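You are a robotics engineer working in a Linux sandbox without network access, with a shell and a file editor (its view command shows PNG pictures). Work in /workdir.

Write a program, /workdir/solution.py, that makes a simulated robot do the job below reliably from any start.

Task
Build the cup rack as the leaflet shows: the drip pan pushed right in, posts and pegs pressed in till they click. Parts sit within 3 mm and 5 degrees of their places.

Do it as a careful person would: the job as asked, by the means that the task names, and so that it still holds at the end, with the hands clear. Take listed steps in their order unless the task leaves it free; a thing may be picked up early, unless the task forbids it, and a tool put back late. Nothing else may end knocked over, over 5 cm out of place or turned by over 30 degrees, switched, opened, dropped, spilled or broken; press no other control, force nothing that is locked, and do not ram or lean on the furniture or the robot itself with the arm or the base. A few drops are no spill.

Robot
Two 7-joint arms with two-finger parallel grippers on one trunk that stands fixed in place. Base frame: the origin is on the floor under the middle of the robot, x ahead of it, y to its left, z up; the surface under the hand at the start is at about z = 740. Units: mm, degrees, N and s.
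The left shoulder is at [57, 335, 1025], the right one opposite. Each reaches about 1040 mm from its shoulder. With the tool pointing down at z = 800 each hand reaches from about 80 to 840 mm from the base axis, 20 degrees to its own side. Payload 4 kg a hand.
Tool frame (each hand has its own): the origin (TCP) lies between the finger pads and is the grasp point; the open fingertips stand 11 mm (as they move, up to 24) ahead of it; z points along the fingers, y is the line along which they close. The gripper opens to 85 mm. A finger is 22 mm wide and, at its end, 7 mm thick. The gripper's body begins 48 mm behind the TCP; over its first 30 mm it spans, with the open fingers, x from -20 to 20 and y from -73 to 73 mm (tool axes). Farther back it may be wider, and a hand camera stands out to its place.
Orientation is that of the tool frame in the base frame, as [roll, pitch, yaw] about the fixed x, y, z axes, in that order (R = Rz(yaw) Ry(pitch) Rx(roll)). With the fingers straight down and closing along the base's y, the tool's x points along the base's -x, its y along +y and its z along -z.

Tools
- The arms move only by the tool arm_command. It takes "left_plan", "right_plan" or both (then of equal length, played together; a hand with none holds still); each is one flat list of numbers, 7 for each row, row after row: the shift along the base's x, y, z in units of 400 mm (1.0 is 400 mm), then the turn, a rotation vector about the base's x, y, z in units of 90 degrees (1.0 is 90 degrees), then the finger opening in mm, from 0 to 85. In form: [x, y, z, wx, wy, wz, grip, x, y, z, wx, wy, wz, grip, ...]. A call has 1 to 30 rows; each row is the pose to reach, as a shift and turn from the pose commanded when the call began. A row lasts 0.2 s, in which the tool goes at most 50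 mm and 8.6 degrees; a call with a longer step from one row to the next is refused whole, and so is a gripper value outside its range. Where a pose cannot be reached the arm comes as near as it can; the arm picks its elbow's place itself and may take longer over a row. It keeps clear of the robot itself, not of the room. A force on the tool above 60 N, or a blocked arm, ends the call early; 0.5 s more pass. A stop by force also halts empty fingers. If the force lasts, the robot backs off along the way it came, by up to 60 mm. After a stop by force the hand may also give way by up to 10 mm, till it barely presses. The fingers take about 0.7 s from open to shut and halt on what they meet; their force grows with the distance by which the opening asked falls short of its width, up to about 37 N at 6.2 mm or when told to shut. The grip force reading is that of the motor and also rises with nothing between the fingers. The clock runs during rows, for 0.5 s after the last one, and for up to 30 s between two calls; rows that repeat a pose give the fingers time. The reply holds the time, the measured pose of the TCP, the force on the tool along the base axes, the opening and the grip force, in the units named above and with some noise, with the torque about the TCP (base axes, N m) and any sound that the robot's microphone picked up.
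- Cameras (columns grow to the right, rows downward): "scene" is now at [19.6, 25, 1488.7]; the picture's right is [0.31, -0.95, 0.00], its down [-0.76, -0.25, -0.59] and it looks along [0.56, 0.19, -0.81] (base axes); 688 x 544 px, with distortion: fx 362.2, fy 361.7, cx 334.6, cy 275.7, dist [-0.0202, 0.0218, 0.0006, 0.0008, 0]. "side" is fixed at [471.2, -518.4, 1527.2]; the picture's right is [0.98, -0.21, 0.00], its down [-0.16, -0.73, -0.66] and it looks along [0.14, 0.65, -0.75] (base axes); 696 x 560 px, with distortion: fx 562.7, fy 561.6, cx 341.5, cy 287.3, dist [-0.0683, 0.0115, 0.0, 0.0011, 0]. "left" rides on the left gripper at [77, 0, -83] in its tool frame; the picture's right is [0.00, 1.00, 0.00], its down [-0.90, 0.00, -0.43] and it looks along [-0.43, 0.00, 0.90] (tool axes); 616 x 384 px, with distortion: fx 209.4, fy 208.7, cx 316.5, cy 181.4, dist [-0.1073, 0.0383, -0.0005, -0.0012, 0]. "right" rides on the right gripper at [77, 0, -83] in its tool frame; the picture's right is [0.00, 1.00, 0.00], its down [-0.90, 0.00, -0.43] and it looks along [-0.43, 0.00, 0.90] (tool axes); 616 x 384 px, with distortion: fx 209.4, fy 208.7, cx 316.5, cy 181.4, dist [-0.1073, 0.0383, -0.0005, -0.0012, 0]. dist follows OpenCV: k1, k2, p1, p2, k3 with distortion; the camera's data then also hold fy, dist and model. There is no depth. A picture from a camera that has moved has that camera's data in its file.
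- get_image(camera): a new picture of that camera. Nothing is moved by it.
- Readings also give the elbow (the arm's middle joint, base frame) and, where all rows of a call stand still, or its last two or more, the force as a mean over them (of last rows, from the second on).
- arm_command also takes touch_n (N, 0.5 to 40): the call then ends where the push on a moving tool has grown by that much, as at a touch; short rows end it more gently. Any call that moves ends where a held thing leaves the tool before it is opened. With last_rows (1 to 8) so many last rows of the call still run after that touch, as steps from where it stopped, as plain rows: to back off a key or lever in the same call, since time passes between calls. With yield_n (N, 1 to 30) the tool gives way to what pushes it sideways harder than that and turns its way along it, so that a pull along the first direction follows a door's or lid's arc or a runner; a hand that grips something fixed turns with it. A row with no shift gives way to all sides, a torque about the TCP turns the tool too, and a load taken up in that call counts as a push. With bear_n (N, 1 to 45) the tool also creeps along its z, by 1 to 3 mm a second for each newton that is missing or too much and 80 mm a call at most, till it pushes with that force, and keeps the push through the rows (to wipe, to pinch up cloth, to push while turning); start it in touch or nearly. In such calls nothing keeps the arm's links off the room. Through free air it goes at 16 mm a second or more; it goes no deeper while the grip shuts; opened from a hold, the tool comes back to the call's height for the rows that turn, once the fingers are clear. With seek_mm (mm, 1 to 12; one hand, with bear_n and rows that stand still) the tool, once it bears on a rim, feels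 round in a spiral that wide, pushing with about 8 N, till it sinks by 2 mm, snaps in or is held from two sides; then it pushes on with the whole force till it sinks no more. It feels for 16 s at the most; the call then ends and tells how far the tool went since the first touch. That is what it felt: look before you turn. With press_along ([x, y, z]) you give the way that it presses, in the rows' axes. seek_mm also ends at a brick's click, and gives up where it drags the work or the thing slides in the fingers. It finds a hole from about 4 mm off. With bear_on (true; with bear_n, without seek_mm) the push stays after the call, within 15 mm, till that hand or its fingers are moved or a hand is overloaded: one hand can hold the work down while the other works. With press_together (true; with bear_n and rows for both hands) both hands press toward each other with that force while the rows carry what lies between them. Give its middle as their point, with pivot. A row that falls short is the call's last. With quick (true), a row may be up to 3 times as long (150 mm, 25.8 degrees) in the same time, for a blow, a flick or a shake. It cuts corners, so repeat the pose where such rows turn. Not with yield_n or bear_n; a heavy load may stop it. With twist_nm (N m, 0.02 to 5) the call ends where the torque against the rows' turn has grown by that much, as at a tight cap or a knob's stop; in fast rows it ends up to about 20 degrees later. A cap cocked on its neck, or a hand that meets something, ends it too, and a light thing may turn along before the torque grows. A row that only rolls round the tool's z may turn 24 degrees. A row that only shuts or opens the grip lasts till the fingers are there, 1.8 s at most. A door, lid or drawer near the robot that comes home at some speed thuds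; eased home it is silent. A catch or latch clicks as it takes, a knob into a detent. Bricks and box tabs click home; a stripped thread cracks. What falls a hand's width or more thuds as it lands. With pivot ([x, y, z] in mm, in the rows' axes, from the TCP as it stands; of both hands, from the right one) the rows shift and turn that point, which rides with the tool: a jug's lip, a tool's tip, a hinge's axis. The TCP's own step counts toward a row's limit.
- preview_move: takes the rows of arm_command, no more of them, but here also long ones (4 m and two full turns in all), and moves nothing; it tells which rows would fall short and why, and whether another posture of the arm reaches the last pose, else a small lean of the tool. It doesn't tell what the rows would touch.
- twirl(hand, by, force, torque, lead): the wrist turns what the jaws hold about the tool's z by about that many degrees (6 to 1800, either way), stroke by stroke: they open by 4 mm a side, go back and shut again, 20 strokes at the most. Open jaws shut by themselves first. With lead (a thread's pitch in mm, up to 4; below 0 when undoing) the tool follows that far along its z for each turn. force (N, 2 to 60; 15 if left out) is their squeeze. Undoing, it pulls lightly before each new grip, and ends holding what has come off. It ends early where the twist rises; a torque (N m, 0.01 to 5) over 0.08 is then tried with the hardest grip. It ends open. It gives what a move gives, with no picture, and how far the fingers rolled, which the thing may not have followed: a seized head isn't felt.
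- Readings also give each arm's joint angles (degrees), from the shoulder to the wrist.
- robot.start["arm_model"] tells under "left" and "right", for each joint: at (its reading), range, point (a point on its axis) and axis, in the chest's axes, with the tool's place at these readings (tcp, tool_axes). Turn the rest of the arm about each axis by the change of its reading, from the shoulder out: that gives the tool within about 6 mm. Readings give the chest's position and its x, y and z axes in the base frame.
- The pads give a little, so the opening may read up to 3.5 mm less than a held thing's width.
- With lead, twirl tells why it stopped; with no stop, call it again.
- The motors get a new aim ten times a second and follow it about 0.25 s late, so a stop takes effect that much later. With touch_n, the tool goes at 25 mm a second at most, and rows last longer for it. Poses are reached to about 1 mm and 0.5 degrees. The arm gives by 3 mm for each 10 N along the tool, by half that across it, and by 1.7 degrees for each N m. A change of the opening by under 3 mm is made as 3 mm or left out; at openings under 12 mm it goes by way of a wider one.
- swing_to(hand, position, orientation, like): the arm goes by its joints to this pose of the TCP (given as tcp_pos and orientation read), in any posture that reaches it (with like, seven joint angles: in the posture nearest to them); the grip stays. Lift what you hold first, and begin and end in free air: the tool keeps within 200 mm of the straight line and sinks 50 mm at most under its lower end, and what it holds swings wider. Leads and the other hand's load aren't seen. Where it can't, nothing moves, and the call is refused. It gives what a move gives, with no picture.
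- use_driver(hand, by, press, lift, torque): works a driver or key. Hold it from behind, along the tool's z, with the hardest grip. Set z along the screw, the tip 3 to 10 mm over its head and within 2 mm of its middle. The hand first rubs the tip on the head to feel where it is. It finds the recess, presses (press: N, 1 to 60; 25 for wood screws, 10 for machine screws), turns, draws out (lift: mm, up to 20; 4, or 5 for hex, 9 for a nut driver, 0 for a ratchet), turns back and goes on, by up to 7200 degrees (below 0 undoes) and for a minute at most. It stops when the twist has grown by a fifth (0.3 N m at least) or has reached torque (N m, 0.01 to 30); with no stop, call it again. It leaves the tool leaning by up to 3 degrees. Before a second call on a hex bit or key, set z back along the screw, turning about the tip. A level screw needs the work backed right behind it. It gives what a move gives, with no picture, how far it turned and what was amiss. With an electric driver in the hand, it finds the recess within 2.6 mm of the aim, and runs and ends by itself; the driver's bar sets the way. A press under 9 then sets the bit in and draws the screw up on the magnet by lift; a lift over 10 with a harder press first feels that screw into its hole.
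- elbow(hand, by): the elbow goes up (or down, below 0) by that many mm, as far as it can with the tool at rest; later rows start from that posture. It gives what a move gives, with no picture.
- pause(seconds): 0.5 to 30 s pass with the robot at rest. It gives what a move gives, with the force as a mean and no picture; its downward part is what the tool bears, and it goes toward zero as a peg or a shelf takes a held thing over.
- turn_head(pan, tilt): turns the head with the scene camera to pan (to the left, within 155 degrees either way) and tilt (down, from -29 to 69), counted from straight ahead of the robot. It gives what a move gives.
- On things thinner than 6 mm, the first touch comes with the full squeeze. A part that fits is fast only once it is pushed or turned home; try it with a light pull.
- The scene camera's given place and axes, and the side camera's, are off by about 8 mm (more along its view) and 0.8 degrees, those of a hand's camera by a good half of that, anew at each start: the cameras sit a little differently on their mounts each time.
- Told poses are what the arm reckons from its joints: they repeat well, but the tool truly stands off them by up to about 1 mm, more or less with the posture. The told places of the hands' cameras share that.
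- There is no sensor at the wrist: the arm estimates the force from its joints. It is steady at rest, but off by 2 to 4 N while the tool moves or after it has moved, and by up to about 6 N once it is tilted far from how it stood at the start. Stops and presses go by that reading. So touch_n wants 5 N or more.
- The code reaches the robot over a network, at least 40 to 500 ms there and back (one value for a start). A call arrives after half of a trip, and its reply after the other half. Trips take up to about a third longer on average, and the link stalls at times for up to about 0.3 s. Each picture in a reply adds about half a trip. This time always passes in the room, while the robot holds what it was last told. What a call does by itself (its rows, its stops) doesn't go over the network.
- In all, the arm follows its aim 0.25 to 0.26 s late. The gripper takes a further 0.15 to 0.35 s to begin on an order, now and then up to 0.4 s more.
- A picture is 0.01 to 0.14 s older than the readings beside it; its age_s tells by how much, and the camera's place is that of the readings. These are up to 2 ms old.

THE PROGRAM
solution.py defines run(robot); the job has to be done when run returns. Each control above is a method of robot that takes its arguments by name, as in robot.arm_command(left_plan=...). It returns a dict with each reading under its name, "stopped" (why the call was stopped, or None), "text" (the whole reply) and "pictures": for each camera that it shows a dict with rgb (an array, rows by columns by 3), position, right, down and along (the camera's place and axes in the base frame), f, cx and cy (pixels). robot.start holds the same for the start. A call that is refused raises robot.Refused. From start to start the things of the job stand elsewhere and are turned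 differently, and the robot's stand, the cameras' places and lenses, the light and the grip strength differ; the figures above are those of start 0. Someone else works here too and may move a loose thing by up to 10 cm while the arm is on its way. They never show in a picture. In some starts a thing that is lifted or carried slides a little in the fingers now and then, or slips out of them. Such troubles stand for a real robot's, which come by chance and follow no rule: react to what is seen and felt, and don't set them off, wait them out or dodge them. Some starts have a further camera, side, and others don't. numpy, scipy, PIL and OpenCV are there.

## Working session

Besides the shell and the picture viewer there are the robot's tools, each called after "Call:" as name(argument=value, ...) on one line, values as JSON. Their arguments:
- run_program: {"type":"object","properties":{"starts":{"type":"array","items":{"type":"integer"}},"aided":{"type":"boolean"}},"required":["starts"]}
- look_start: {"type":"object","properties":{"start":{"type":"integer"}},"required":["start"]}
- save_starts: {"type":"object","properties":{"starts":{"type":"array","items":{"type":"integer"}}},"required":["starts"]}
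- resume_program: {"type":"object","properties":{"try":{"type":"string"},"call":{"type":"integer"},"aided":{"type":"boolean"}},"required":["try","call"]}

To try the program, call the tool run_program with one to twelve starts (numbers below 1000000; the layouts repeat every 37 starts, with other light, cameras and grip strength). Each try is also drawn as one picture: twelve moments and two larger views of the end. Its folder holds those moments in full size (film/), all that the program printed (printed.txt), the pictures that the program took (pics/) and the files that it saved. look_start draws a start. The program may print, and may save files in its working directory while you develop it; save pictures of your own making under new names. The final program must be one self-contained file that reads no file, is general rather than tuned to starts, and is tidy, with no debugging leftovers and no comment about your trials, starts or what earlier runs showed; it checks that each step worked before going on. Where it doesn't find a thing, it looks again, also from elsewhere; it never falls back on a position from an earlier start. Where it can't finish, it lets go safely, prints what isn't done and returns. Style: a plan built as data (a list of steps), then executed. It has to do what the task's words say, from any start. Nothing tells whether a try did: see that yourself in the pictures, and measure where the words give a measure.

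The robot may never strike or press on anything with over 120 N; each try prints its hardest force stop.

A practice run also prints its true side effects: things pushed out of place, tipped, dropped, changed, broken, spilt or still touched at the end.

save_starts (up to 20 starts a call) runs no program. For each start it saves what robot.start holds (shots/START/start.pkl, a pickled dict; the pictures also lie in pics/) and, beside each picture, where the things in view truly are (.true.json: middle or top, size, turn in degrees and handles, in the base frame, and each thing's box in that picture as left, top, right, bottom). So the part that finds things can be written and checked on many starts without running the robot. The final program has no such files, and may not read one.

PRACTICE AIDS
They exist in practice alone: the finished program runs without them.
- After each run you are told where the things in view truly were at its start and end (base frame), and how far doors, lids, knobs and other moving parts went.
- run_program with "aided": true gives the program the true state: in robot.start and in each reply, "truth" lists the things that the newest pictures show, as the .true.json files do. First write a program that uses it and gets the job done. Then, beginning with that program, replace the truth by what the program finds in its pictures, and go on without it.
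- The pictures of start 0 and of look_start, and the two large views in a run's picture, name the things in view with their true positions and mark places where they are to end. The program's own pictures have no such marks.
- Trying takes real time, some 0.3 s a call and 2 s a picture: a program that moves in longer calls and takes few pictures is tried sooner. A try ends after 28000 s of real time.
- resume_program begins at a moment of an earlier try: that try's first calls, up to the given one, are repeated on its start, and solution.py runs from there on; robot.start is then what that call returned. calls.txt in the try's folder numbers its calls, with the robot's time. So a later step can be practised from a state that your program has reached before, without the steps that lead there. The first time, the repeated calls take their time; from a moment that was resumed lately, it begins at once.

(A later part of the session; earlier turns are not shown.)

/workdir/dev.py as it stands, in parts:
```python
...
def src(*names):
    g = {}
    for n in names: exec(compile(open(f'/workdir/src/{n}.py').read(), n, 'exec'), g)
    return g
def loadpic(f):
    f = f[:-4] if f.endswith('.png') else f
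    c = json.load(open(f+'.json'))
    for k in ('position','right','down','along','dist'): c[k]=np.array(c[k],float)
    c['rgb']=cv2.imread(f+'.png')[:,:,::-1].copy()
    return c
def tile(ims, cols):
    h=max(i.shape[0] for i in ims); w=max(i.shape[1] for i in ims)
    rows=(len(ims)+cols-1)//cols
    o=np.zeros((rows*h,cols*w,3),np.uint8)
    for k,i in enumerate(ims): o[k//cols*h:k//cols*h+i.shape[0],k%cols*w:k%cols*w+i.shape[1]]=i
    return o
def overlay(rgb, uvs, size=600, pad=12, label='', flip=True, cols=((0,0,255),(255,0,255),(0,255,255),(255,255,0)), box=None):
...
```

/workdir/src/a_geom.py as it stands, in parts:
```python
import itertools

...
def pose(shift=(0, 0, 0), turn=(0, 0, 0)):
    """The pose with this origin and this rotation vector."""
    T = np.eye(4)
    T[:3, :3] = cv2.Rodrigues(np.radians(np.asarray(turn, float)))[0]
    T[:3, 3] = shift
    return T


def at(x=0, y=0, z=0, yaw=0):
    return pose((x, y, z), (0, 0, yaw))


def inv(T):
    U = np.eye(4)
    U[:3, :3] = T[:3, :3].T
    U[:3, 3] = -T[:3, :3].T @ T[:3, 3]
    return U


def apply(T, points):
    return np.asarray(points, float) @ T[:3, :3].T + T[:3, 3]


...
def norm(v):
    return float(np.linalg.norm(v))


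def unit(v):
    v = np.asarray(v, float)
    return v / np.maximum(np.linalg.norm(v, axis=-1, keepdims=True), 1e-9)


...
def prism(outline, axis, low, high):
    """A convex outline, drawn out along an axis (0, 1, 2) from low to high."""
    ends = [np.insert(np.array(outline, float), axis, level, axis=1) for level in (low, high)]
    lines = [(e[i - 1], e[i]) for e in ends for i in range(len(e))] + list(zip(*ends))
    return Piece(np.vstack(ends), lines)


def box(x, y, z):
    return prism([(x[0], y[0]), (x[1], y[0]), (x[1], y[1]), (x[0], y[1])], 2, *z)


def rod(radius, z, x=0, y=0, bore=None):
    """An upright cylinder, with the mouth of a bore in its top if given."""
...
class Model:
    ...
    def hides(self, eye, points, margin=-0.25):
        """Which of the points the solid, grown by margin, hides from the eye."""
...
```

View /workdir/v/a.png

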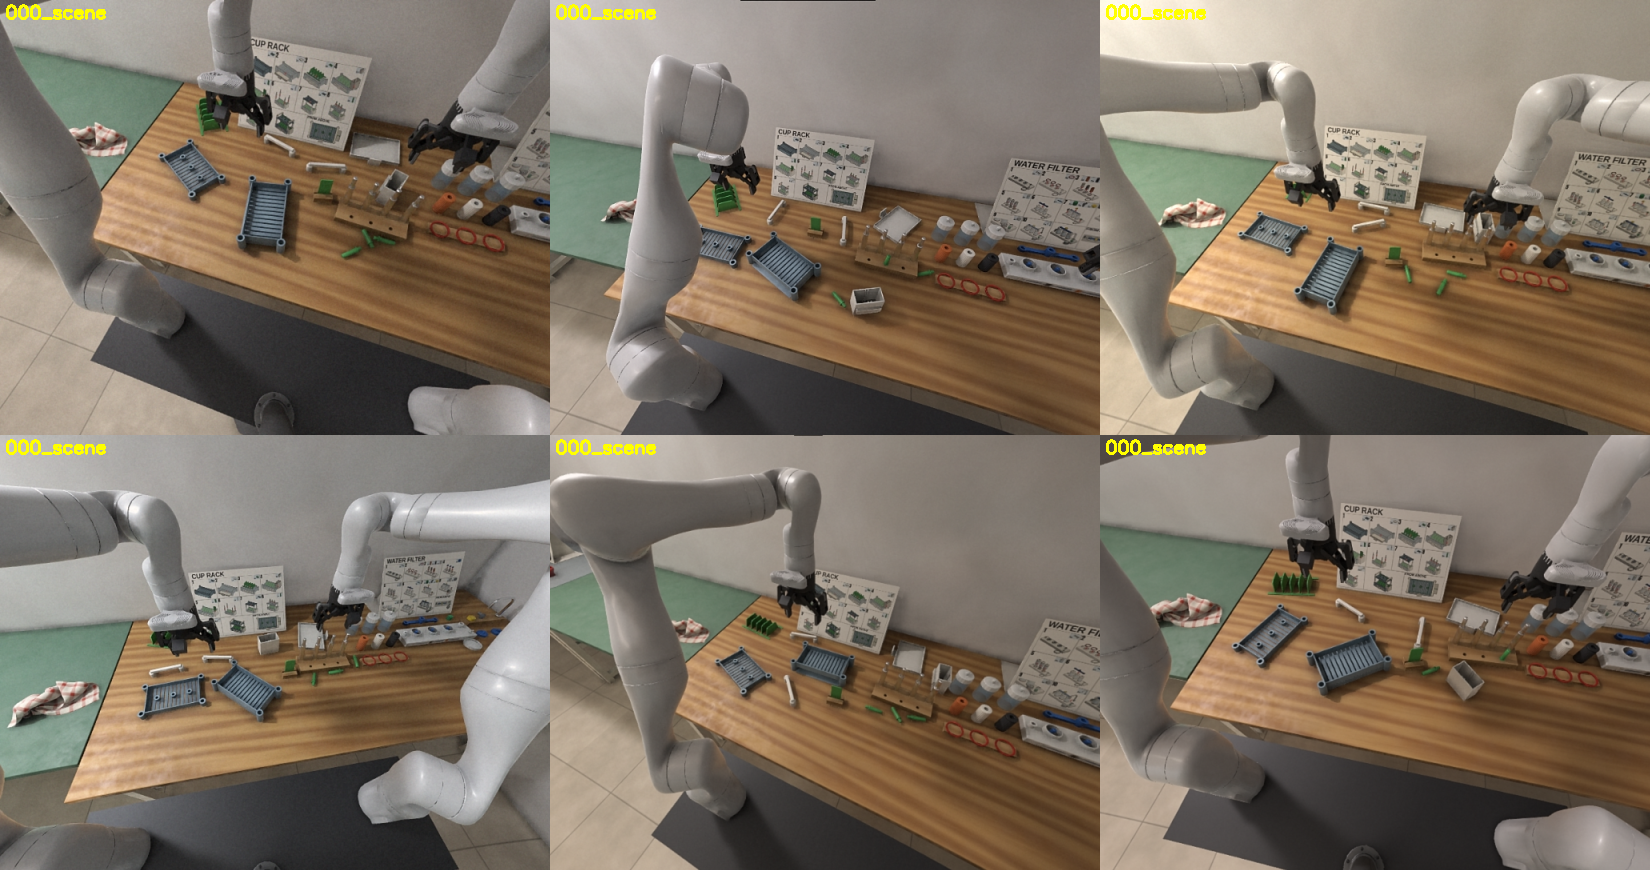

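```bash
cd /workdir/src; cat > c_vision.py <<'E'

# ----------------------------------------------------------------------------
# Pictures, and fitting models to their edges
# ----------------------------------------------------------------------------


class View:
    """A picture with the pose of its camera, and of the hand that carries the camera."""

    def __init__(self, picture, tool=None, opening=None):
        self.rgb = np.ascontiguousarray(picture["rgb"][:, :, :3])
        self.size = np.array(self.rgb.shape[1::-1])
        self.focal = np.array([picture["f"], picture.get("fy", picture["f"])], float)
        self.centre = np.array([picture["cx"], picture["cy"]], float)
        self.dist = np.array(picture.get("dist", np.zeros(5)), float)
        self.told = np.eye(4)
        axes = np.array([picture["right"], picture["down"], picture["along"]], float).T
        self.told[:3, :3] = Rotation.from_matrix(axes).as_matrix()
        self.told[:3, 3] = picture["position"]
        self.camera = self.told
        self.tool, self.opening = tool, opening
        self.tone = cv2.GaussianBlur(np.log(self.rgb.astype(np.float32) + 25), (0, 0), 0.6)

    @property
    def eye(self):
        return self.camera[:3, 3]

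    def pixels(self, local):
        """Pixel places of points given in the camera's frame."""
        z = np.maximum(local[..., 2], 1.0)
        x, y = local[..., 0] / z, local[..., 1] / z
        k1, k2, p1, p2, k3 = self.dist
        r2 = np.minimum(x * x + y * y, 6.0)
        radial = 1 + r2 * (k1 + r2 * (k2 + r2 * k3))
        u = x * radial + 2 * p1 * x * y + p2 * (r2 + 2 * x * x)
        v = y * radial + 2 * p2 * x * y + p1 * (r2 + 2 * y * y)
        return np.stack([u, v], axis=-1) * self.focal + self.centre

    def project(self, points):
        return self.pixels(apply(inv(self.camera), points))

    def inside(self, uv, border=3):
        return ((uv > border) & (uv < self.size - 1 - border)).all(axis=-1)

    def edge_points(self, model, T, others=()):
        """The model's edge points (own frame) that show in this picture when it is at T."""
        eye = apply(inv(T), self.eye)
        points, tangents = model.outline(eye)
        local = apply(inv(self.camera) @ T, points)
        keep = (local[:, 2] > 15) & self.inside(self.pixels(local))
        points, tangents = points[keep], tangents[keep]
        blockers = [(model, T, -0.25)] + [(m, U, 0.3) for m, U in others]
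        if self.tool is not None:
            blockers.append((fingers_model(self.opening), self.tool, 1.0))
        for blocker, U, margin in blockers:
            keep = ~blocker.hides(apply(inv(U), self.eye), apply(inv(U) @ T, points), margin)
            points, tangents = points[keep], tangents[keep]
        return points, tangents

    def edges_near(self, uv, along, reach):
        """Places (pixels across the edge) and strengths of the best edges near each point."""
        across = along[:, ::-1] * [-1, 1]
        steps = np.arange(-reach - 1, reach + 1.01, 0.5)
        profile = 0
        for slide in (-1.0, 0.0, 1.0):
            grid = (uv + slide * along)[:, None] + steps[None, :, None] * across[:, None]
            profile = profile + cv2.remap(self.tone, grid.astype(np.float32), None,
                                          cv2.INTER_CUBIC, borderMode=cv2.BORDER_REPLICATE)
        slope = (profile[:, 2:] - profile[:, :-2]) / 3
        grey = slope.mean(axis=2)
        g = np.sqrt(grey ** 2 + 3 * ((slope - grey[..., None]) ** 2).sum(axis=2))
        left, mid, right = g[:, :-2], g[:, 1:-1], g[:, 2:]
        peak = np.where((mid > left) & (mid >= right), mid, 0)
        place = steps[2:-2] + 0.25 * (left - right) / np.minimum(left - 2 * mid + right, -1e-9)
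        best = np.argsort(-peak, axis=1)[:, :4]
        peak, place = np.take_along_axis(peak, best, 1), np.take_along_axis(place, best, 1)
        strength = peak ** 2 / (peak ** 2 + EDGE_CONTRAST ** 2)
        return np.where(peak > 0, place, 0), strength, across


EDGE_CONTRAST = 0.045


class Match:
    """A model's visible edge points in one picture, with the picture's edges near them."""

    def __init__(self, view, model, T, reach, others=()):
        self.view = view
        points, tangents = view.edge_points(model, T, others)
        uv = view.project(apply(T, points))
        step = view.project(apply(T, points + 0.5 * tangents)) - uv
        length = np.linalg.norm(step, axis=1)
        keep = length > 0.04
        self.points, self.uv = points[keep], uv[keep]
        self.weight = np.minimum(1.0, length[keep] * model.spacing * 0.7)
        self.place, self.strength = np.zeros((2, 0, 4))
        self.across = np.zeros((0, 2))
        if keep.any():
            self.place, self.strength, self.across = view.edges_near(self.uv, unit(step[keep]), reach)

    def offsets(self, in_camera):
        """How far each point has moved across its edge with the model at this pose."""
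        return ((self.view.pixels(apply(in_camera, self.points)) - self.uv) * self.across).sum(axis=1)

    def pull(self, offsets, width):
        """Where each point is drawn to, relative to its present place, and how strongly."""
        miss = self.place - offsets[:, None]
        like = self.strength * np.exp(-0.5 * (miss / width) ** 2)
        total = like.sum(axis=1)
        return (like * miss).sum(axis=1) / (total + 1e-9), self.weight * total / (total + 0.15)

    def support(self, offsets, width=0.9):
        miss = self.place - offsets[:, None]
        return (self.strength * np.exp(-0.5 * (miss / width) ** 2)).max(axis=1, initial=0)


def adjust(scene, spread, reaches, others=()):
    """Finds the parameters at which models lie on the pictures' edges.

    scene(x) lists (view, camera pose, model, model pose); spread is what is known of x
    beforehand (zero mean). Gives x, its covariance and the share of edges that were found.
    """
    spread = np.asarray(spread, float)
    x = np.zeros(len(spread))

    def in_cameras(x):
        return [inv(camera) @ T for _, camera, _, T in scene(x)]

    for reach in reaches:
        matches = []
        for view, camera, model, T in scene(x):
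            view.camera = camera
            matches.append(Match(view, model, T, reach, others))
        before = np.concatenate([m.offsets(U) for m, U in zip(matches, in_cameras(x))])
        rates = np.array([np.concatenate([m.offsets(U) for m, U in zip(matches, in_cameras(x + 0.05 * e))])
                          - before for e in np.eye(len(x))]).T / 0.05
        cuts = np.cumsum([len(m.points) for m in matches])[:-1]
        change = np.zeros(len(x))
        for width in np.maximum(0.55, reach * np.array([0.6, 0.6, 0.45, 0.45, 0.35, 0.35, 0.3])):
            pulls = [m.pull(o, width) for m, o in zip(matches, np.split(rates @ change, cuts))]
            miss, weight = (np.concatenate(column) for column in zip(*pulls))
            information = (rates.T * weight) @ rates + np.diag(spread ** -2)
            change += np.linalg.solve(information, rates.T @ (weight * miss) - (x + change) / spread ** 2)
        x += change
    support = np.concatenate([m.support(o) for m, o in zip(matches, np.split(rates @ change, cuts))])
    weight = np.concatenate([m.weight for m in matches])
    return x, np.linalg.inv(information), float(support @ weight / (weight.sum() + 8))


class Fit:
    """A model fitted to pictures from a first guess T.

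    spread: how far the guess may be off, along and about the axes of `frame` (T if not given).
    """

    def __init__(self, model, T, views, spread, reaches=(5, 3, 2, 2), others=(), frame=None):
        frame = T if frame is None else frame
        rest = inv(frame) @ T

        def placed(x):
            return frame @ pose(x[:3], x[3:]) @ rest

        x, covariance, self.score = adjust(
            lambda x: [(v, v.camera, model, placed(x)) for v in views], spread, reaches, others)
        self.pose, self.change, self.error = placed(x), x, np.sqrt(np.diag(covariance))
E
cat > b_hand.py <<'E'

# ----------------------------------------------------------------------------
# The gripper (tool frame)
# ----------------------------------------------------------------------------

FULL_OPENING = 85.0


def tip_reach(opening):
    """How far the fingertips stand ahead of the TCP; they swing forward as they shut."""
    return np.sqrt(57.5 ** 2 - (opening / 2 - 5.7) ** 2) - 33.0


@functools.lru_cache(maxsize=None)
def _fingers_model(opening):
    half, tip = opening / 2, tip_reach(opening)
    pieces = [rod(38, (-140, -76)), box((-20, 20), (-32, 32), (-100, -63))]
    for s in (1, -1):
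        pad = [(half, tip), (half + 7.5, tip), (half + 11, tip - 22), (half + 13, tip - 38), (half, tip - 38)]
        knuckle = [(half + 1, tip - 38), (half + 13, tip - 34), (half + 32, tip - 50), (half + 32, tip - 57),
                   (half + 1, tip - 50)]
        inner = [(half + 1, tip - 42), (half + 13, tip - 42), (20, -80), (7, -80)]
        outer = [(half + 20, tip - 50), (half + 32, tip - 50), (52 + 0.25 * half + 8, -72 - 0.35 * half),
                 (52 + 0.25 * half - 8, -80 - 0.35 * half)]
        for outline, width in ((pad, 11), (knuckle, 13.5), (inner, 19.5), (outer, 13.5)):
            pieces.append(prism([(s * y, z) for y, z in outline], 0, -width, width))
    return Model(pieces)


def fingers_model(opening):
    return _fingers_model(2 * round(opening / 2))
E
sed -i 's/^import itertools/import functools\nimport itertools/' a_geom.py
cd ..; cat > pm.py <<'E'
# parametric models for measuring
from dev import *
G=src('a_geom','b_hand','c_vision'); globals().update(G)
def m_base(p):
    P=[rod(p['r'],(0,p['h']),sx*p['ax'],sy*p['ay'],p['bore']) for sx in (1,-1) for sy in (1,-1)]
    ox,oy,ix,iy,wh=p['ox'],p['oy'],p['ix'],p['iy'],p['wh']
    P+=[box((ix,ox),(-oy,oy),(0,wh)),box((-ox,-ix),(-oy,oy),(0,wh)),box((-ox,ox),(iy,oy),(0,wh)),box((-ox,ox),(-oy,-iy),(p['slot'],wh))]
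    P+=[box((-ix,ix),(-iy,iy),(p['fl']-2.5,p['fl'])), box((-ox,ox),(-oy,oy),(0,p['sill']))]
    P+=[prism([(-oy,0),(-oy,p['sill']),(-p['lip'],0.4),(-p['lip'],0)],0,-p['lipx'],p['lipx'])]
    return P
def m_tier(p):
    P=[rod(p['r'],(0,p['h']),sx*p['ax'],sy*p['ay'],p['bore']) for sx in (1,-1) for sy in (1,-1)]
    ox,oy,ix,iy,wh=p['ox'],p['oy'],p['ix'],p['iy'],p['wh']
    P+=[box((ix,ox),(-oy,oy),(0,wh)),box((-ox,-ix),(-oy,oy),(0,wh)),box((-ox,ox),(iy,oy),(0,wh)),box((-ox,ox),(-oy,-iy),(0,wh))]
    P+=[box((-ix,ix),(-iy,iy),(0,p['fl']))]
    P+=[rod(p['sr'],(p['fl'],p['sh']),k*p['sx'],0,p['sb']) for k in (-1,0,1)]
    return P
def m_comb(p):
    P=[box((-p['l'],p['l']),(p['ri'],p['ro']),(0,p['rh'])),box((-p['l'],p['l']),(-p['ro'],-p['ri']),(0,p['rh']))]
    o=[(-p['fb'],p['f0']),(p['fb'],p['f0']),(p['fm'],p['fz']),(p['ft'],p['h']),(-p['ft'],p['h']),(-p['fm'],p['fz'])]
    P+=[prism(o,0,k*p['pitch']-p['t'],k*p['pitch']+p['t']) for k in range(-2,3)]
    return P
def m_bar(p):
    P=[rod(p['r'],(0,p['ch']),0,s*p['ay']) for s in (1,-1)]
    P+=[rod(p['nr'],(p['ch'],p['b0']),0,s*p['ay']) for s in (1,-1)]
    P+=[box((-p['w'],p['w']),(-p['l'],p['l']),(p['b0'],p['h']))]
    return P
def m_pan(p):
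    ox,y0,y1,t,h=p['ox'],p['y0'],p['y1'],p['t'],p['h']
    P=[box((-ox,ox),(y0,y1),(0,p['fl'])),box((ox-t,ox),(y0,y1),(0,h)),box((-ox,-ox+t),(y0,y1),(0,h)),box((-ox,ox),(y0,y0+t),(0,h)),box((-ox,ox),(y1-t,y1),(0,h))]
    P+=[box((-p['tw'],p['tw']),(p['ty0'],p['ty1']),(p['tz0'],p['th'])),box((-p['nw'],p['nw']),(p['ty1'],y0),(p['tz0'],p['nz']))]
    return P
def m_holder(p):
    x0,x1,y,t,h=p['x0'],p['x1'],p['y'],p['t'],p['h']
    P=[box((x0,x1),(-y,y),(0,2)),box((x0,x0+t),(-y,y),(0,h)),box((x1-t,x1),(-y,y),(0,h)),box((x0,x1),(-y,-y+t),(0,h)),box((x0,x1),(y-t,y),(0,h))]
    P+=[box((p['hx'],x0),(-p['hy'],p['hy']),(p['hz1']-2.5,p['hz1'])),box((p['hx'],p['hx']+2),(-p['hy'],p['hy']),(p['hz0'],p['hz1']))]
    for s in (1,-1):
        yy=sorted((s*p['g0'],s*p['g1']))
        P+=[box((x0+t,x0+t+p['gd']),yy,(2,p['gz'])),box((x1-t-p['gd'],x1-t),yy,(2,p['gz']))]
    return P
def m_peg(p): return [rod(p['r0'],(0,p['z1'])),rod(p['r1'],(p['z1'],p['z2'])),rod(p['r2'],(p['z2'],p['h']))]
def m_posts(p):
    P=[box((-108,108),(-42,42),(0,24))]
    for k in (-90,-30,30,90):
        P+=[rod(p['r1'],(24,p['z2']),k,p['y']),rod(p['r2'],(p['z2'],p['h']),k,p['y'])]
    P+=[rod(p['hr'],(23.9,24.1),k*p['hx'],p['hy']) for k in (-1,0,1)]
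    return P
def m_div(p): return [box((-p['w'],p['w']),(-1.5,1.5),(4,p['h'])),box((-30,30),(2,20),(0,24)),box((-30,30),(-20,-2),(0,24))]
PAR=dict(
 base=dict(r=12,h=56,ax=108,ay=58,bore=7.5,ox=98,oy=57,ix=95.5,iy=54.5,wh=48,slot=24,fl=26,sill=3,lip=68,lipx=95),
 tier=dict(r=11.5,h=24,ax=108,ay=58,bore=7,ox=98,oy=57,ix=95.5,iy=54.5,wh=22,fl=3,sr=10,sh=17,sx=60,sb=5.5),
 comb=dict(l=94.5,ri=45.5,ro=53.5,rh=3,fb=46,f0=1,fm=36,fz=40,ft=30,h=46,pitch=35,t=1.5),
 bar=dict(r=11.5,ch=18,ay=58,nr=7,b0=25,w=7,l=65,h=34),
 pan=dict(ox=86.5,y0=-47,y1=69,t=2,h=12,fl=2,tw=18,ty0=-69,ty1=-65,tz0=2,th=30,nw=18,nz=5),
 holder=dict(x0=-19,x1=27,y=43,t=2,h=80,hx=-27,hy=38,hz0=35,hz1=48,g0=2.5,g1=4.5,gd=4,gz=76),
 peg=dict(r0=5,z1=12,r1=9,z2=15,r2=6.5,h=64),
 posts=dict(r1=9.5,z2=112,r2=6,h=148,y=21.5,hr=5.5,hx=60,hy=-24),
 div=dict(w=19.5,h=94))
CAM=np.eye(4); CAM[:3,:3]=Rotation.from_matrix(np.array([[0,1,0],[-0.903,0,-0.4298],[-0.4298,0,0.903]]).T).as_matrix(); CAM[:3,3]=[77,0,-83.4]
def hview(f):
    v=View(loadpic(f),np.eye(4),85); v.tool=v.told@inv(CAM); v.side=f.split('_')[-1][:-4]; v.name=f.split('/')[-3][:3]+'/'+f.split('/')[-1][:3]; return v
def peg_pose(x,y,yaw): return at(x,y,748,yaw)@pose(turn=(0,93,0))@at(0,0,-32)
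E
cat > t1.py <<'E'
from pm import *
A='runs/005_start0/pics/'; B='runs/006_start0/pics/'
ims=[]
for nm,T,fs in [('base',at(553,250,740,-135),[A+'013_left.png',A+'016_left.png']),('tier',at(572,607,740,85),[A+'031_left.png']),('comb',at(807,556,740,22),[A+'049_left.png']),('bar',at(718,361,740,178),[B+'094_left.png']),
  ('pan',at(724,-65,740,-90),[B+'077_right.png']),('holder',at(775,-207,740,83),[B+'073_right.png']),('posts',at(582,-129,740,-87),[B+'031_right.png'])]:
    M=Model(globals()['m_'+nm](PAR[nm]))
    for f in fs:
        v=hview(f); F=Fit(M,T,[v],[5,5,3,1,1,2],(8,5,3,2,2))
        print(nm,F.score,F.change.round(2))
        ims.append(overlay(v.rgb,[v.project(apply(F.pose,v.edge_points(M,F.pose)[0]))],640,label=nm))
M=fingers_model(85); pts=M.points
v.tool=None; pts=v.edge_points(M,v.told@inv(CAM))[0]
ims.append(overlay(v.rgb,[v.project(apply(v.told@inv(CAM),pts))],640,label='hand'))
cv2.imwrite('v/a.png',tile(ims,3))
E
time python3 t1.py
```

```text
base 0.5723196985304106 [ 4.49 -0.12 -0.65 -1.42  0.68 -0.64]
base 0.4858342432241582 [ 3.18  1.73  1.73  1.81 -0.3  -0.74]
tier 0.6136696999885491 [-3.92 -1.15 -4.55 -0.93 -0.53 -0.07]
comb 0.6159640903687045 [ 1.88 -5.55 -8.23  0.77  1.12 -0.12]
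bar 0.49384352718918584 [-3.06  1.55 -6.31  0.39 -1.39 -1.78]
pan 0.613124521623837 [ 1.32 -2.24 -0.12 -0.5  -2.44  0.17]
holder 0.6233729165138883 [-0.28 -0.55 -2.98  1.25  1.65  0.65]
posts 0.5303552536067181 [ 0.33  2.24 -3.24 -0.34  0.65  0.33]
real	0m1.245s
user	0m1.601s
sys	0m0.119s
```

View /workdir/v/a.png

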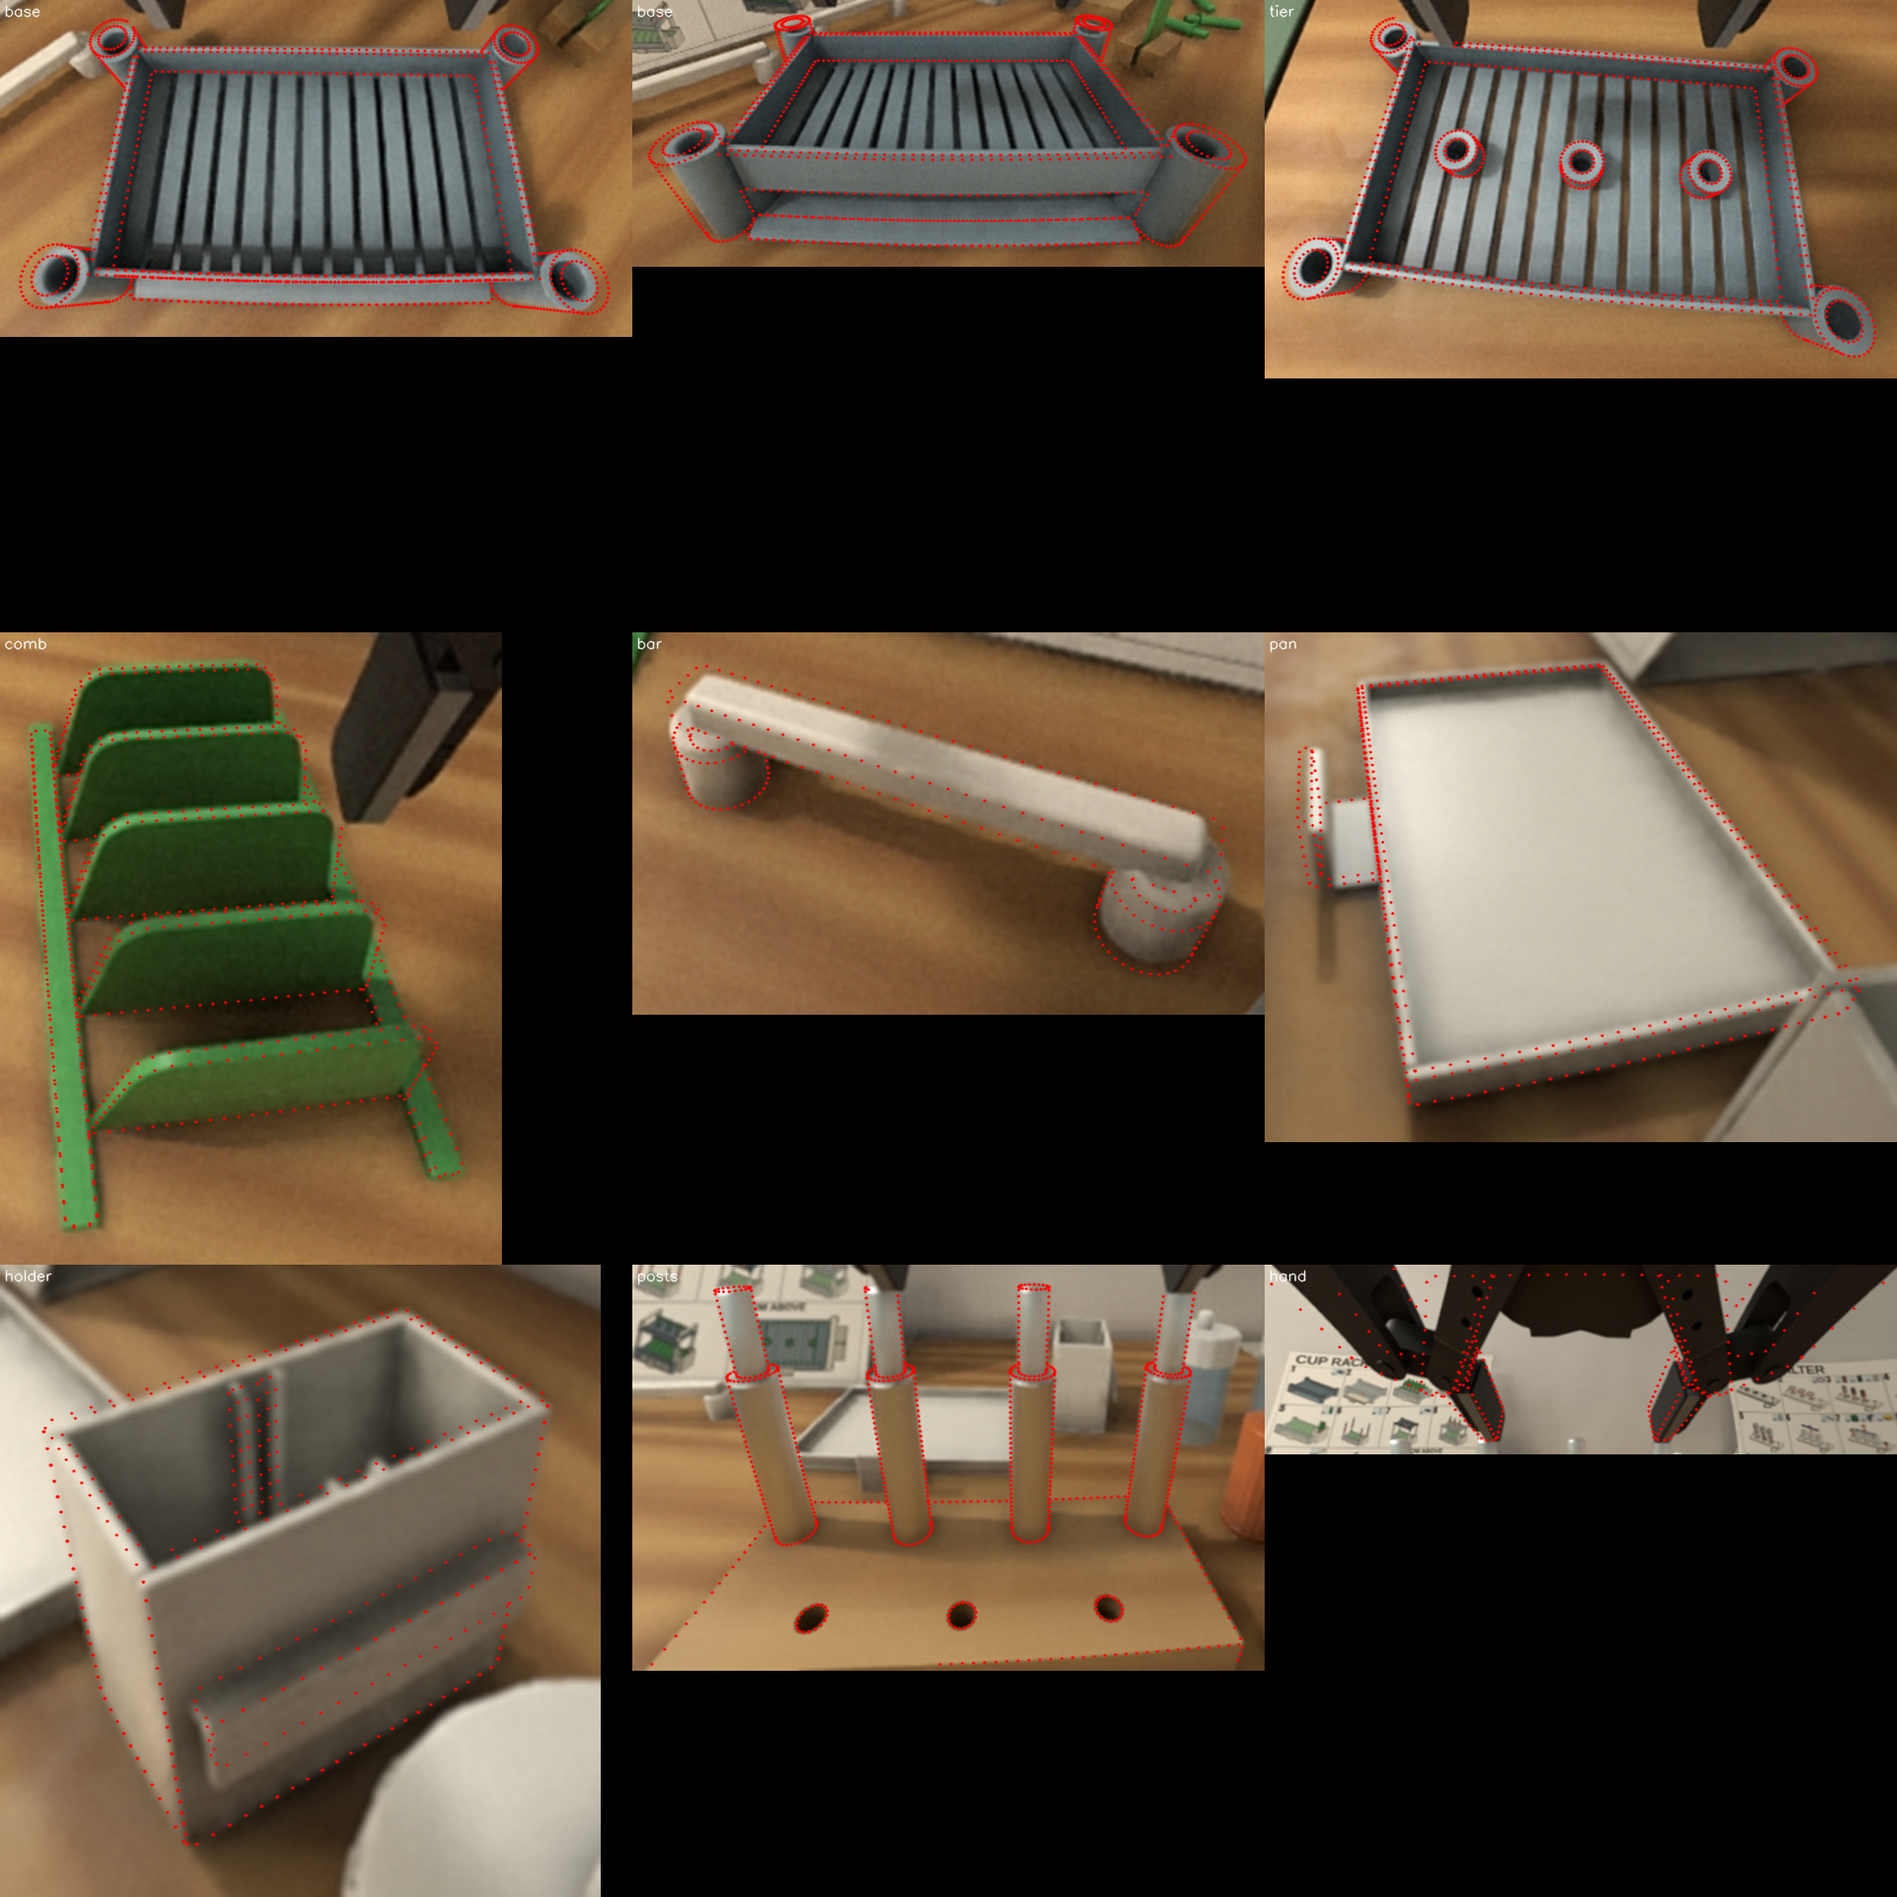

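```bash
cd /workdir; cat > ba.py <<'E'
from pm import *
from scipy.spatial import cKDTree
def raw(pieces, ref, eye, sp=4.0):
    out=[]
    al=lambda L:(np.arange(max(1,round(L/sp)))+.5)/max(1,round(L/sp))
    for p,q in zip(pieces,ref):
        for (a,b),(c,d) in zip(p.lines,q.lines): out.append(a+al(norm(d-c))[:,None]*(b-a))
        for (x,y,z,r),qq in zip(p.rings,q.rings):
            a=2*np.pi*al(4*np.pi*qq[3]); out.append(np.c_[x+r*np.cos(a),y+r*np.sin(a),z+0*a])
        if p.side:
            x,y,z0,z1,r=p.side; t=al(1.5*abs(q.side[3]-q.side[2])); c=np.c_[x+0*t,y+0*t,z0+t*(z1-z0)]
            te=(eye-c)*[1,1,0]; cos=np.clip(r/np.linalg.norm(te,axis=1,keepdims=True),0,1); u=unit(te); v=np.cross([0,0,1],u)*np.sqrt(1-cos**2)
            out+= [c+r*(u*cos+v),c+r*(u*cos-v)]
    return np.vstack(out)
def bundle(objs, views, fixed={}, reaches=(8,6,5,4,3,3,2,2,2,2), camfix=None, vs=(0.35,0.06)):
    # objs: list of (name, T, spread, [view names])
    names=[]; sig=[]
    def add(k,s): names.extend((k,i) for i in range(len(s))); sig.extend(s)
    for s in {v.cam for v in views.values()}: add(('cam',s),[4,4,4,.5,.5,.5])
    for n in views: add(('v',n),[vs[0]]*3+[vs[1]]*3)
    for i,o in enumerate(objs): add(('o',i),o[2])
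    for nm in {o[0] for o in objs}:
        add(('p',nm),[0.02 if k in fixed.get(nm,'').split() else 2.5 for k in PAR[nm]])
    idx={}
    for j,(k,i) in enumerate(names): idx.setdefault(k,[]).append(j)
    sig=np.array(sig,float); x=np.zeros(len(sig))
    P6=lambda v:pose(v[:3],v[3:])
    par=lambda nm,x:{k:v+d for (k,v),d in zip(PAR[nm].items(),x[idx['p',nm]])}
    cam=lambda n,x:views[n].tool0@P6(x[idx['v',n]])@CAM@P6(x[idx['cam',views[n].cam]])
    for reach in reaches:
        ms=[];Js=[]
        for i,(nm,T0,_,vn) in enumerate(objs):
            f=globals()['m_'+nm]; ref=f(par(nm,x)); M=Model(ref); T=T0@P6(x[idx['o',i]])
            alts=[]
            for j in idx['p',nm]:
                y=x.copy(); y[j]+=.05; alts.append(f(par(nm,y)))
            for n in vn:
                v=views[n]; v.camera=cam(n,x); m=Match(v,M,T,reach)
                if not len(m.points): continue
                J=np.zeros((len(m.points),len(x)))
                for j in idx['v',n]+idx['cam',v.cam]+idx['o',i]:
                    y=x.copy(); y[j]+=.05; J[:,j]=m.offsets(inv(cam(n,y))@T0@P6(y[idx['o',i]]))/.05
                eye=apply(inv(T),v.eye); sel=cKDTree(raw(ref,ref,eye)).query(m.points)[1]
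                for j,alt in zip(idx['p',nm],alts):
                    J[:,j]=((v.project(apply(T,raw(alt,ref,eye)[sel]))-m.uv)*m.across).sum(1)/.05
                m.tag=(i,n,M,T); ms.append(m); Js.append(J)
        J=np.vstack(Js); cuts=np.cumsum([len(m.points) for m in ms])[:-1]; ch=np.zeros(len(x))
        for w in np.maximum(.55,reach*np.array([.6,.6,.5,.45,.35,.35,.3])):
            miss,wt=(np.concatenate(c) for c in zip(*[m.pull(o,w) for m,o in zip(ms,np.split(J@ch,cuts))]))
            H=(J.T*wt)@J+np.diag(sig**-2); ch+=np.linalg.solve(H,J.T@(wt*miss)-(x+ch)/sig**2)
        x+=ch
    sd=np.sqrt(np.diag(np.linalg.inv(H)))
    for k,j in idx.items():
        if k[0]=='p': print(k[1],' '.join(f'{a}={b:.1f}'+('?' if s>.5 else '') for (a,b),s in zip(par(k[1],x).items(),sd[j])))
        elif k[0]=='o': print(objs[k[1]][0],x[j].round(2), 'score',[round(float(m.support(0*m.weight).mean()),2) for m in ms if m.tag[0]==k[1]])
        elif k[0]=='cam': print(k,x[j].round(2),sd[j].round(2))
    print('view dev',np.array([x[idx['v',n]] for n in views]).std(0).round(2))
    return ms,{nm:par(nm,x) for nm in {o[0] for o in objs}}
def getviews(lst):
    vs={}
    for f in lst:
        v=hview(f); v.tool0=v.tool; v.cam=v.side; vs[v.name]=v
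    return vs
if __name__=='__main__':
    A='runs/005_start0/pics/'; B='runs/006_start0/pics/'
    views=getviews([A+f'{i:03d}_left.png' for i in (3,6,8,11,13,16,18,24,27,31,34,36,39,44,49,51,54,66)]+[B+f'{i:03d}_left.png' for i in (84,89,94,99)]+[B+f'{i:03d}_right.png' for i in (6,11,16,21,26,31,36,41,46,51,56,66,73,77)])
    a=lambda *k:[f'005/{i:03d}' for i in k]; b=lambda *k:[f'006/{i:03d}' for i in k]
    S=[.4,.4,.1,.02,.02,.4]
    PAR['base'].update(ax=106,ay=56,r=11.5,ox=97,oy=56,ix=94.5,iy=53.5)
    objs=[('base',at(553,250,740,-135),S,a(3,6,8,11,13,16,18,24,27)),('tier',at(572,607,740,85),S,a(31,34,36,39,44)),('comb',at(807,556,740,22),S,a(49,51,54)+b(94)),
      ('bar',at(718,361,740,178),S,b(84,89,94)),('pan',at(724,-65,740,-90),S,b(6,21,66,73,77,99)),('holder',at(775,-207,740,83),S,b(6,21,66,73,77,99)),
      ('posts',at(582,-129,740,-87),S,b(6,11,16,21,26,31)),('div',at(488,34,740,-97),S,b(46,51,56)),
      ('peg',peg_pose(473,-195,-166),[1,1,1,1,1,.01],b(21,36,41,46)),('peg',peg_pose(451,-114,139),[1,1,1,1,1,.01],b(21,36,46,56))]
    ms,par=bundle(objs,views)
    pickle.dump(par,open('par.pkl','wb'))
    pick={'005/013':0,'005/016':0,'005/034':1,'005/051':2,'006/094':3,'006/077':4,'006/066':5,'006/073':5,'006/041':8}
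    cv2.imwrite('v/a.png',tile([cv2.resize(overlay(m.view.rgb,[m.uv],640,label=m.tag[1]),None,fx=1,fy=1) for m in ms if pick.get(m.tag[1])==m.tag[0]],3))
E
time python3 ba.py
```

```text
('cam', 'right') [ 1.98  1.26 -3.41 -0.28 -0.45 -0.48] [0.14 0.15 0.16 0.03 0.03 0.04]
('cam', 'left') [ 2.67  1.71 -4.77  0.4   0.36 -0.09] [0.13 0.14 0.28 0.02 0.04 0.04]
base [ 0.15 -0.14  0.13  0.04 -0.04 -0.41] score [0.8, 0.79, 0.71, 0.79, 0.79, 0.63, 0.63, 0.68, 0.62]
tier [-0.2   0.11 -0.02 -0.01  0.02  0.07] score [0.83, 0.82, 0.82, 0.83, 0.79]
comb [ 0.03 -0.12  0.14  0.    0.02 -0.03] score [0.89, 0.85, 0.87, 0.8]
bar [ 0.74  0.22 -0.05  0.    0.   -0.22] score [0.76, 0.73, 0.73]
pan [ 0.07  0.11  0.19 -0.    0.01  0.06] score [0.65, 0.65, 0.64, 0.6, 0.72, 0.77]
holder [ 0.01  0.22 -0.08 -0.01  0.01  0.4 ] score [0.64, 0.75, 0.58, 0.71, 0.75, 0.78]
posts [ 0.44 -0.48 -0.06  0.01 -0.    0.09] score [0.65, 0.69, 0.65, 0.67, 0.61, 0.6]
div [ 0.21 -0.38 -0.06 -0.    0.   -0.08] score [0.69, 0.66, 0.77]
peg [-2.85  2.   -0.83 -1.78 -3.4   0.  ] score [0.28, 0.09, 0.09, 0.12]
peg [-5.54 -1.24  1.23 -1.01 -3.7   0.  ] score [0.34, 0.24, 0.13, 0.17]
comb l=94.8 ri=44.3 ro=53.7 rh=0.3 fb=43.9 f0=-2.4 fm=33.4 fz=36.9 ft=27.2 h=42.9 pitch=34.1 t=2.0
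div w=18.8 h=93.6
posts r1=9.6 z2=108.2 r2=6.1 h=145.8 y=22.2 hr=4.8 hx=60.0 hy=-23.9
peg r0=2.9 z1=19.0 r1=10.3 z2=19.2 r2=7.9 h=64.7
holder x0=-20.2 x1=26.2 y=42.9 t=3.2 h=79.4 hx=-24.4 hy=37.6 hz0=23.4 hz1=44.8 g0=3.7 g1=3.7 gd=3.2 gz=76.0?
pan ox=87.2 y0=-49.3 y1=69.2 t=0.0 h=13.1 fl=0.1 tw=16.9 ty0=-63.9 ty1=-63.8 tz0=3.1 th=30.2 nw=20.2 nz=2.6
tier r=11.9 h=23.0 ax=107.5 ay=57.7 bore=6.5 ox=95.4 oy=57.7 ix=95.3 iy=54.8 wh=23.0 fl=1.9 sr=9.9 sh=18.7 sx=59.7 sb=5.0
bar r=11.6 ch=20.9 ay=57.7 nr=6.2 b0=21.8 w=5.9 l=63.4 h=30.8
base r=12.0 h=53.6 ax=108.1 ay=58.0 bore=7.3 ox=98.9 oy=55.1 ix=98.9 iy=55.2 wh=50.0 slot=23.7 fl=20.2 sill=7.1 lip=70.3 lipx=95.6
view dev [0.45 0.32 0.27 0.04 0.05 0.04]
real	0m16.573s
user	0m28.516s
sys	0m1.080s
```

```bash
cd /workdir; cat > ba2.py <<'E'
from ba import *
A='runs/005_start0/pics/'; B='runs/006_start0/pics/'
views=getviews([A+f'{i:03d}_left.png' for i in (3,6,8,11,13,16,18,24,27,31,34,36,39,44,49,51,54,66)]+[B+f'{i:03d}_left.png' for i in (84,89,94,99)]+[B+f'{i:03d}_right.png' for i in (6,11,16,21,26,31,36,41,46,51,56,66,73,77)])
import pm
C0={'left':pose([2.67,1.71,-4.77],[.4,.36,-.09]),'right':pose([1.98,1.26,-3.41],[-.28,-.45,-.48])}
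a=lambda *k:[f'005/{i:03d}' for i in k]; b=lambda *k:[f'006/{i:03d}' for i in k]
S=[.4,.4,.1,.02,.02,.4]
PAR['base'].update(ox=98.5,ix=95.5,oy=57.5,iy=54.5,wh=52,slot=26,fl=26,sill=4,lip=70)
PAR['tier'].update(ax=108,ay=58,ox=98,ix=95,oy=57.5,iy=54.5,wh=24,fl=3,sh=20)
PAR['comb'].update(pitch=34,t=2,ri=45,fb=44,fm=33.5,fz=39,ft=27)
PAR['bar'].update(ch=23,b0=25,w=6,l=63.5,nr=6)
PAR['pan'].update(ox=86.5,y0=-49,t=2.5,h=14,ty0=-69,ty1=-65,tw=20,nw=20)
PAR['holder'].update(x0=-19.5,t=2.5,hz0=28,hz1=46)
PAR['peg'].update(z1=13,z2=16,r2=6.5)
objs=[('base',at(553,250,740,-135),S,a(3,6,8,11,13,16,18,24,27)),('tier',at(572,607,740,85),S,a(31,34,36,39,44)),('comb',at(807,556,740,22),S,a(49,51,54)+b(94)),
  ('bar',at(718,361,740,178),S,b(84,89,94)),('pan',at(724,-65,740,-90),S,b(6,21,66,73,77,99)),('holder',at(775,-207,740,83),S,b(6,21,66,73,77,99)),
  ('posts',at(582,-129,740,-87),S,b(6,11,16,21,26,31)),('div',at(488,34,740,-97),S,b(46,51,56))]
fixed=dict(base='h ax ay r ox ix oy iy',tier='h ax ay ox ix oy iy',comb='h t l ro',bar='h ay r',pan='ox t y1 ty0 ty1 th',holder='t h y hx x1 g0 g1',posts='')
ms,par=bundle(objs,views,fixed,reaches=(6,5,4,3))
for k in par: 
    for n in ('wh','slot','sh'):
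        if n in par[k]: PAR[k][n]=par[k][n]
ms,par=bundle(objs,views,fixed,reaches=(5,3,2,2,2,2))
pickle.dump({n:v.camera for n,v in views.items()},open('cams0.pkl','wb'))
pick={'005/018':0,'005/016':0,'005/034':1,'006/094':3,'006/077':4,'006/066':5}
cv2.imwrite('v/a.png',tile([overlay(m.view.rgb,[m.uv],900,label=m.tag[1])[:600] for m in ms if pick.get(m.tag[1])==m.tag[0]],2))
E
python3 ba2.py | tail -22
```

```text
base r=12.0 h=56.0 ax=108.0 ay=57.9 bore=7.3 ox=98.5 oy=57.6 ix=95.5 iy=54.6 wh=52.3 slot=24.3 fl=27.1 sill=7.7 lip=69.4 lipx=96.1
tier r=11.8 h=24.0 ax=108.0 ay=57.9 bore=6.5 ox=98.0 oy=57.5 ix=95.0 iy=54.5 wh=24.6 fl=3.7 sr=9.9 sh=20.0 sx=59.7 sb=5.0
view dev [0.34 0.49 0.48 0.03 0.06 0.03]
('cam', 'right') [ 1.74  1.62 -4.04 -0.31 -0.36 -0.43] [0.16 0.16 0.15 0.03 0.04 0.04]
('cam', 'left') [ 2.07  2.95 -5.22  0.37  0.34 -0.12] [0.14 0.11 0.1  0.03 0.04 0.04]
base [-0.19 -0.06  0.    0.03 -0.05 -0.42] score [0.78, 0.84, 0.83, 0.69, 0.76, 0.56, 0.55, 0.76, 0.72]
tier [-0.3   0.02 -0.07 -0.01  0.02  0.07] score [0.84, 0.85, 0.83, 0.78, 0.69]
comb [-0.53  1.27 -0.09 -0.01  0.01  0.03] score [0.52, 0.64, 0.61, 0.39]
bar [ 0.03  0.61  0.01  0.    0.   -0.1 ] score [0.64, 0.2, 0.58]
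pan [-0.43  0.2  -0.06 -0.   -0.02 -0.1 ] score [0.59, 0.56, 0.77, 0.63, 0.71, 0.62]
holder [-0.54  0.25  0.    0.01 -0.    0.38] score [0.61, 0.73, 0.53, 0.7, 0.67, 0.71]
posts [ 0.24 -0.64  0.16  0.01  0.    0.1 ] score [0.65, 0.7, 0.65, 0.67, 0.61, 0.6]
div [ 0.31  0.08 -0.01 -0.    0.   -0.05] score [0.7, 0.68, 0.79]
comb l=94.5 ri=47.3 ro=53.5 rh=4.8 fb=43.7 f0=1.1 fm=32.8 fz=40.3 ft=28.4 h=46.0 pitch=33.9 t=2.0
holder x0=-19.0 x1=27.0 y=43.0 t=2.6 h=80.0 hx=-27.0 hy=37.5 hz0=30.3 hz1=50.8 g0=2.5 g1=4.5 gd=5.3 gz=79.9
bar r=11.5 ch=24.3 ay=58.0 nr=5.6 b0=24.9 w=5.8 l=64.2 h=34.0
div w=18.9 h=94.1
posts r1=9.6 z2=108.5 r2=6.1 h=146.2 y=22.1 hr=4.8 hx=60.1 hy=-23.9
pan ox=86.5 y0=-49.4 y1=69.0 t=2.6 h=13.2 fl=2.0? tw=19.5 ty0=-69.0 ty1=-65.0 tz0=3.4 th=30.0 nw=20.4 nz=3.7
base r=12.0 h=56.0 ax=107.9 ay=57.9 bore=7.2 ox=98.5 oy=57.6 ix=95.5 iy=54.6 wh=52.2 slot=24.7 fl=27.2 sill=8.0 lip=69.3 lipx=95.8
tier r=11.8 h=24.0 ax=108.0 ay=58.0 bore=6.5 ox=98.0 oy=57.5 ix=95.0 iy=54.5 wh=24.6 fl=3.7 sr=9.9 sh=20.0 sx=59.7 sb=5.0
view dev [0.43 0.77 0.49 0.05 0.06 0.03]
```

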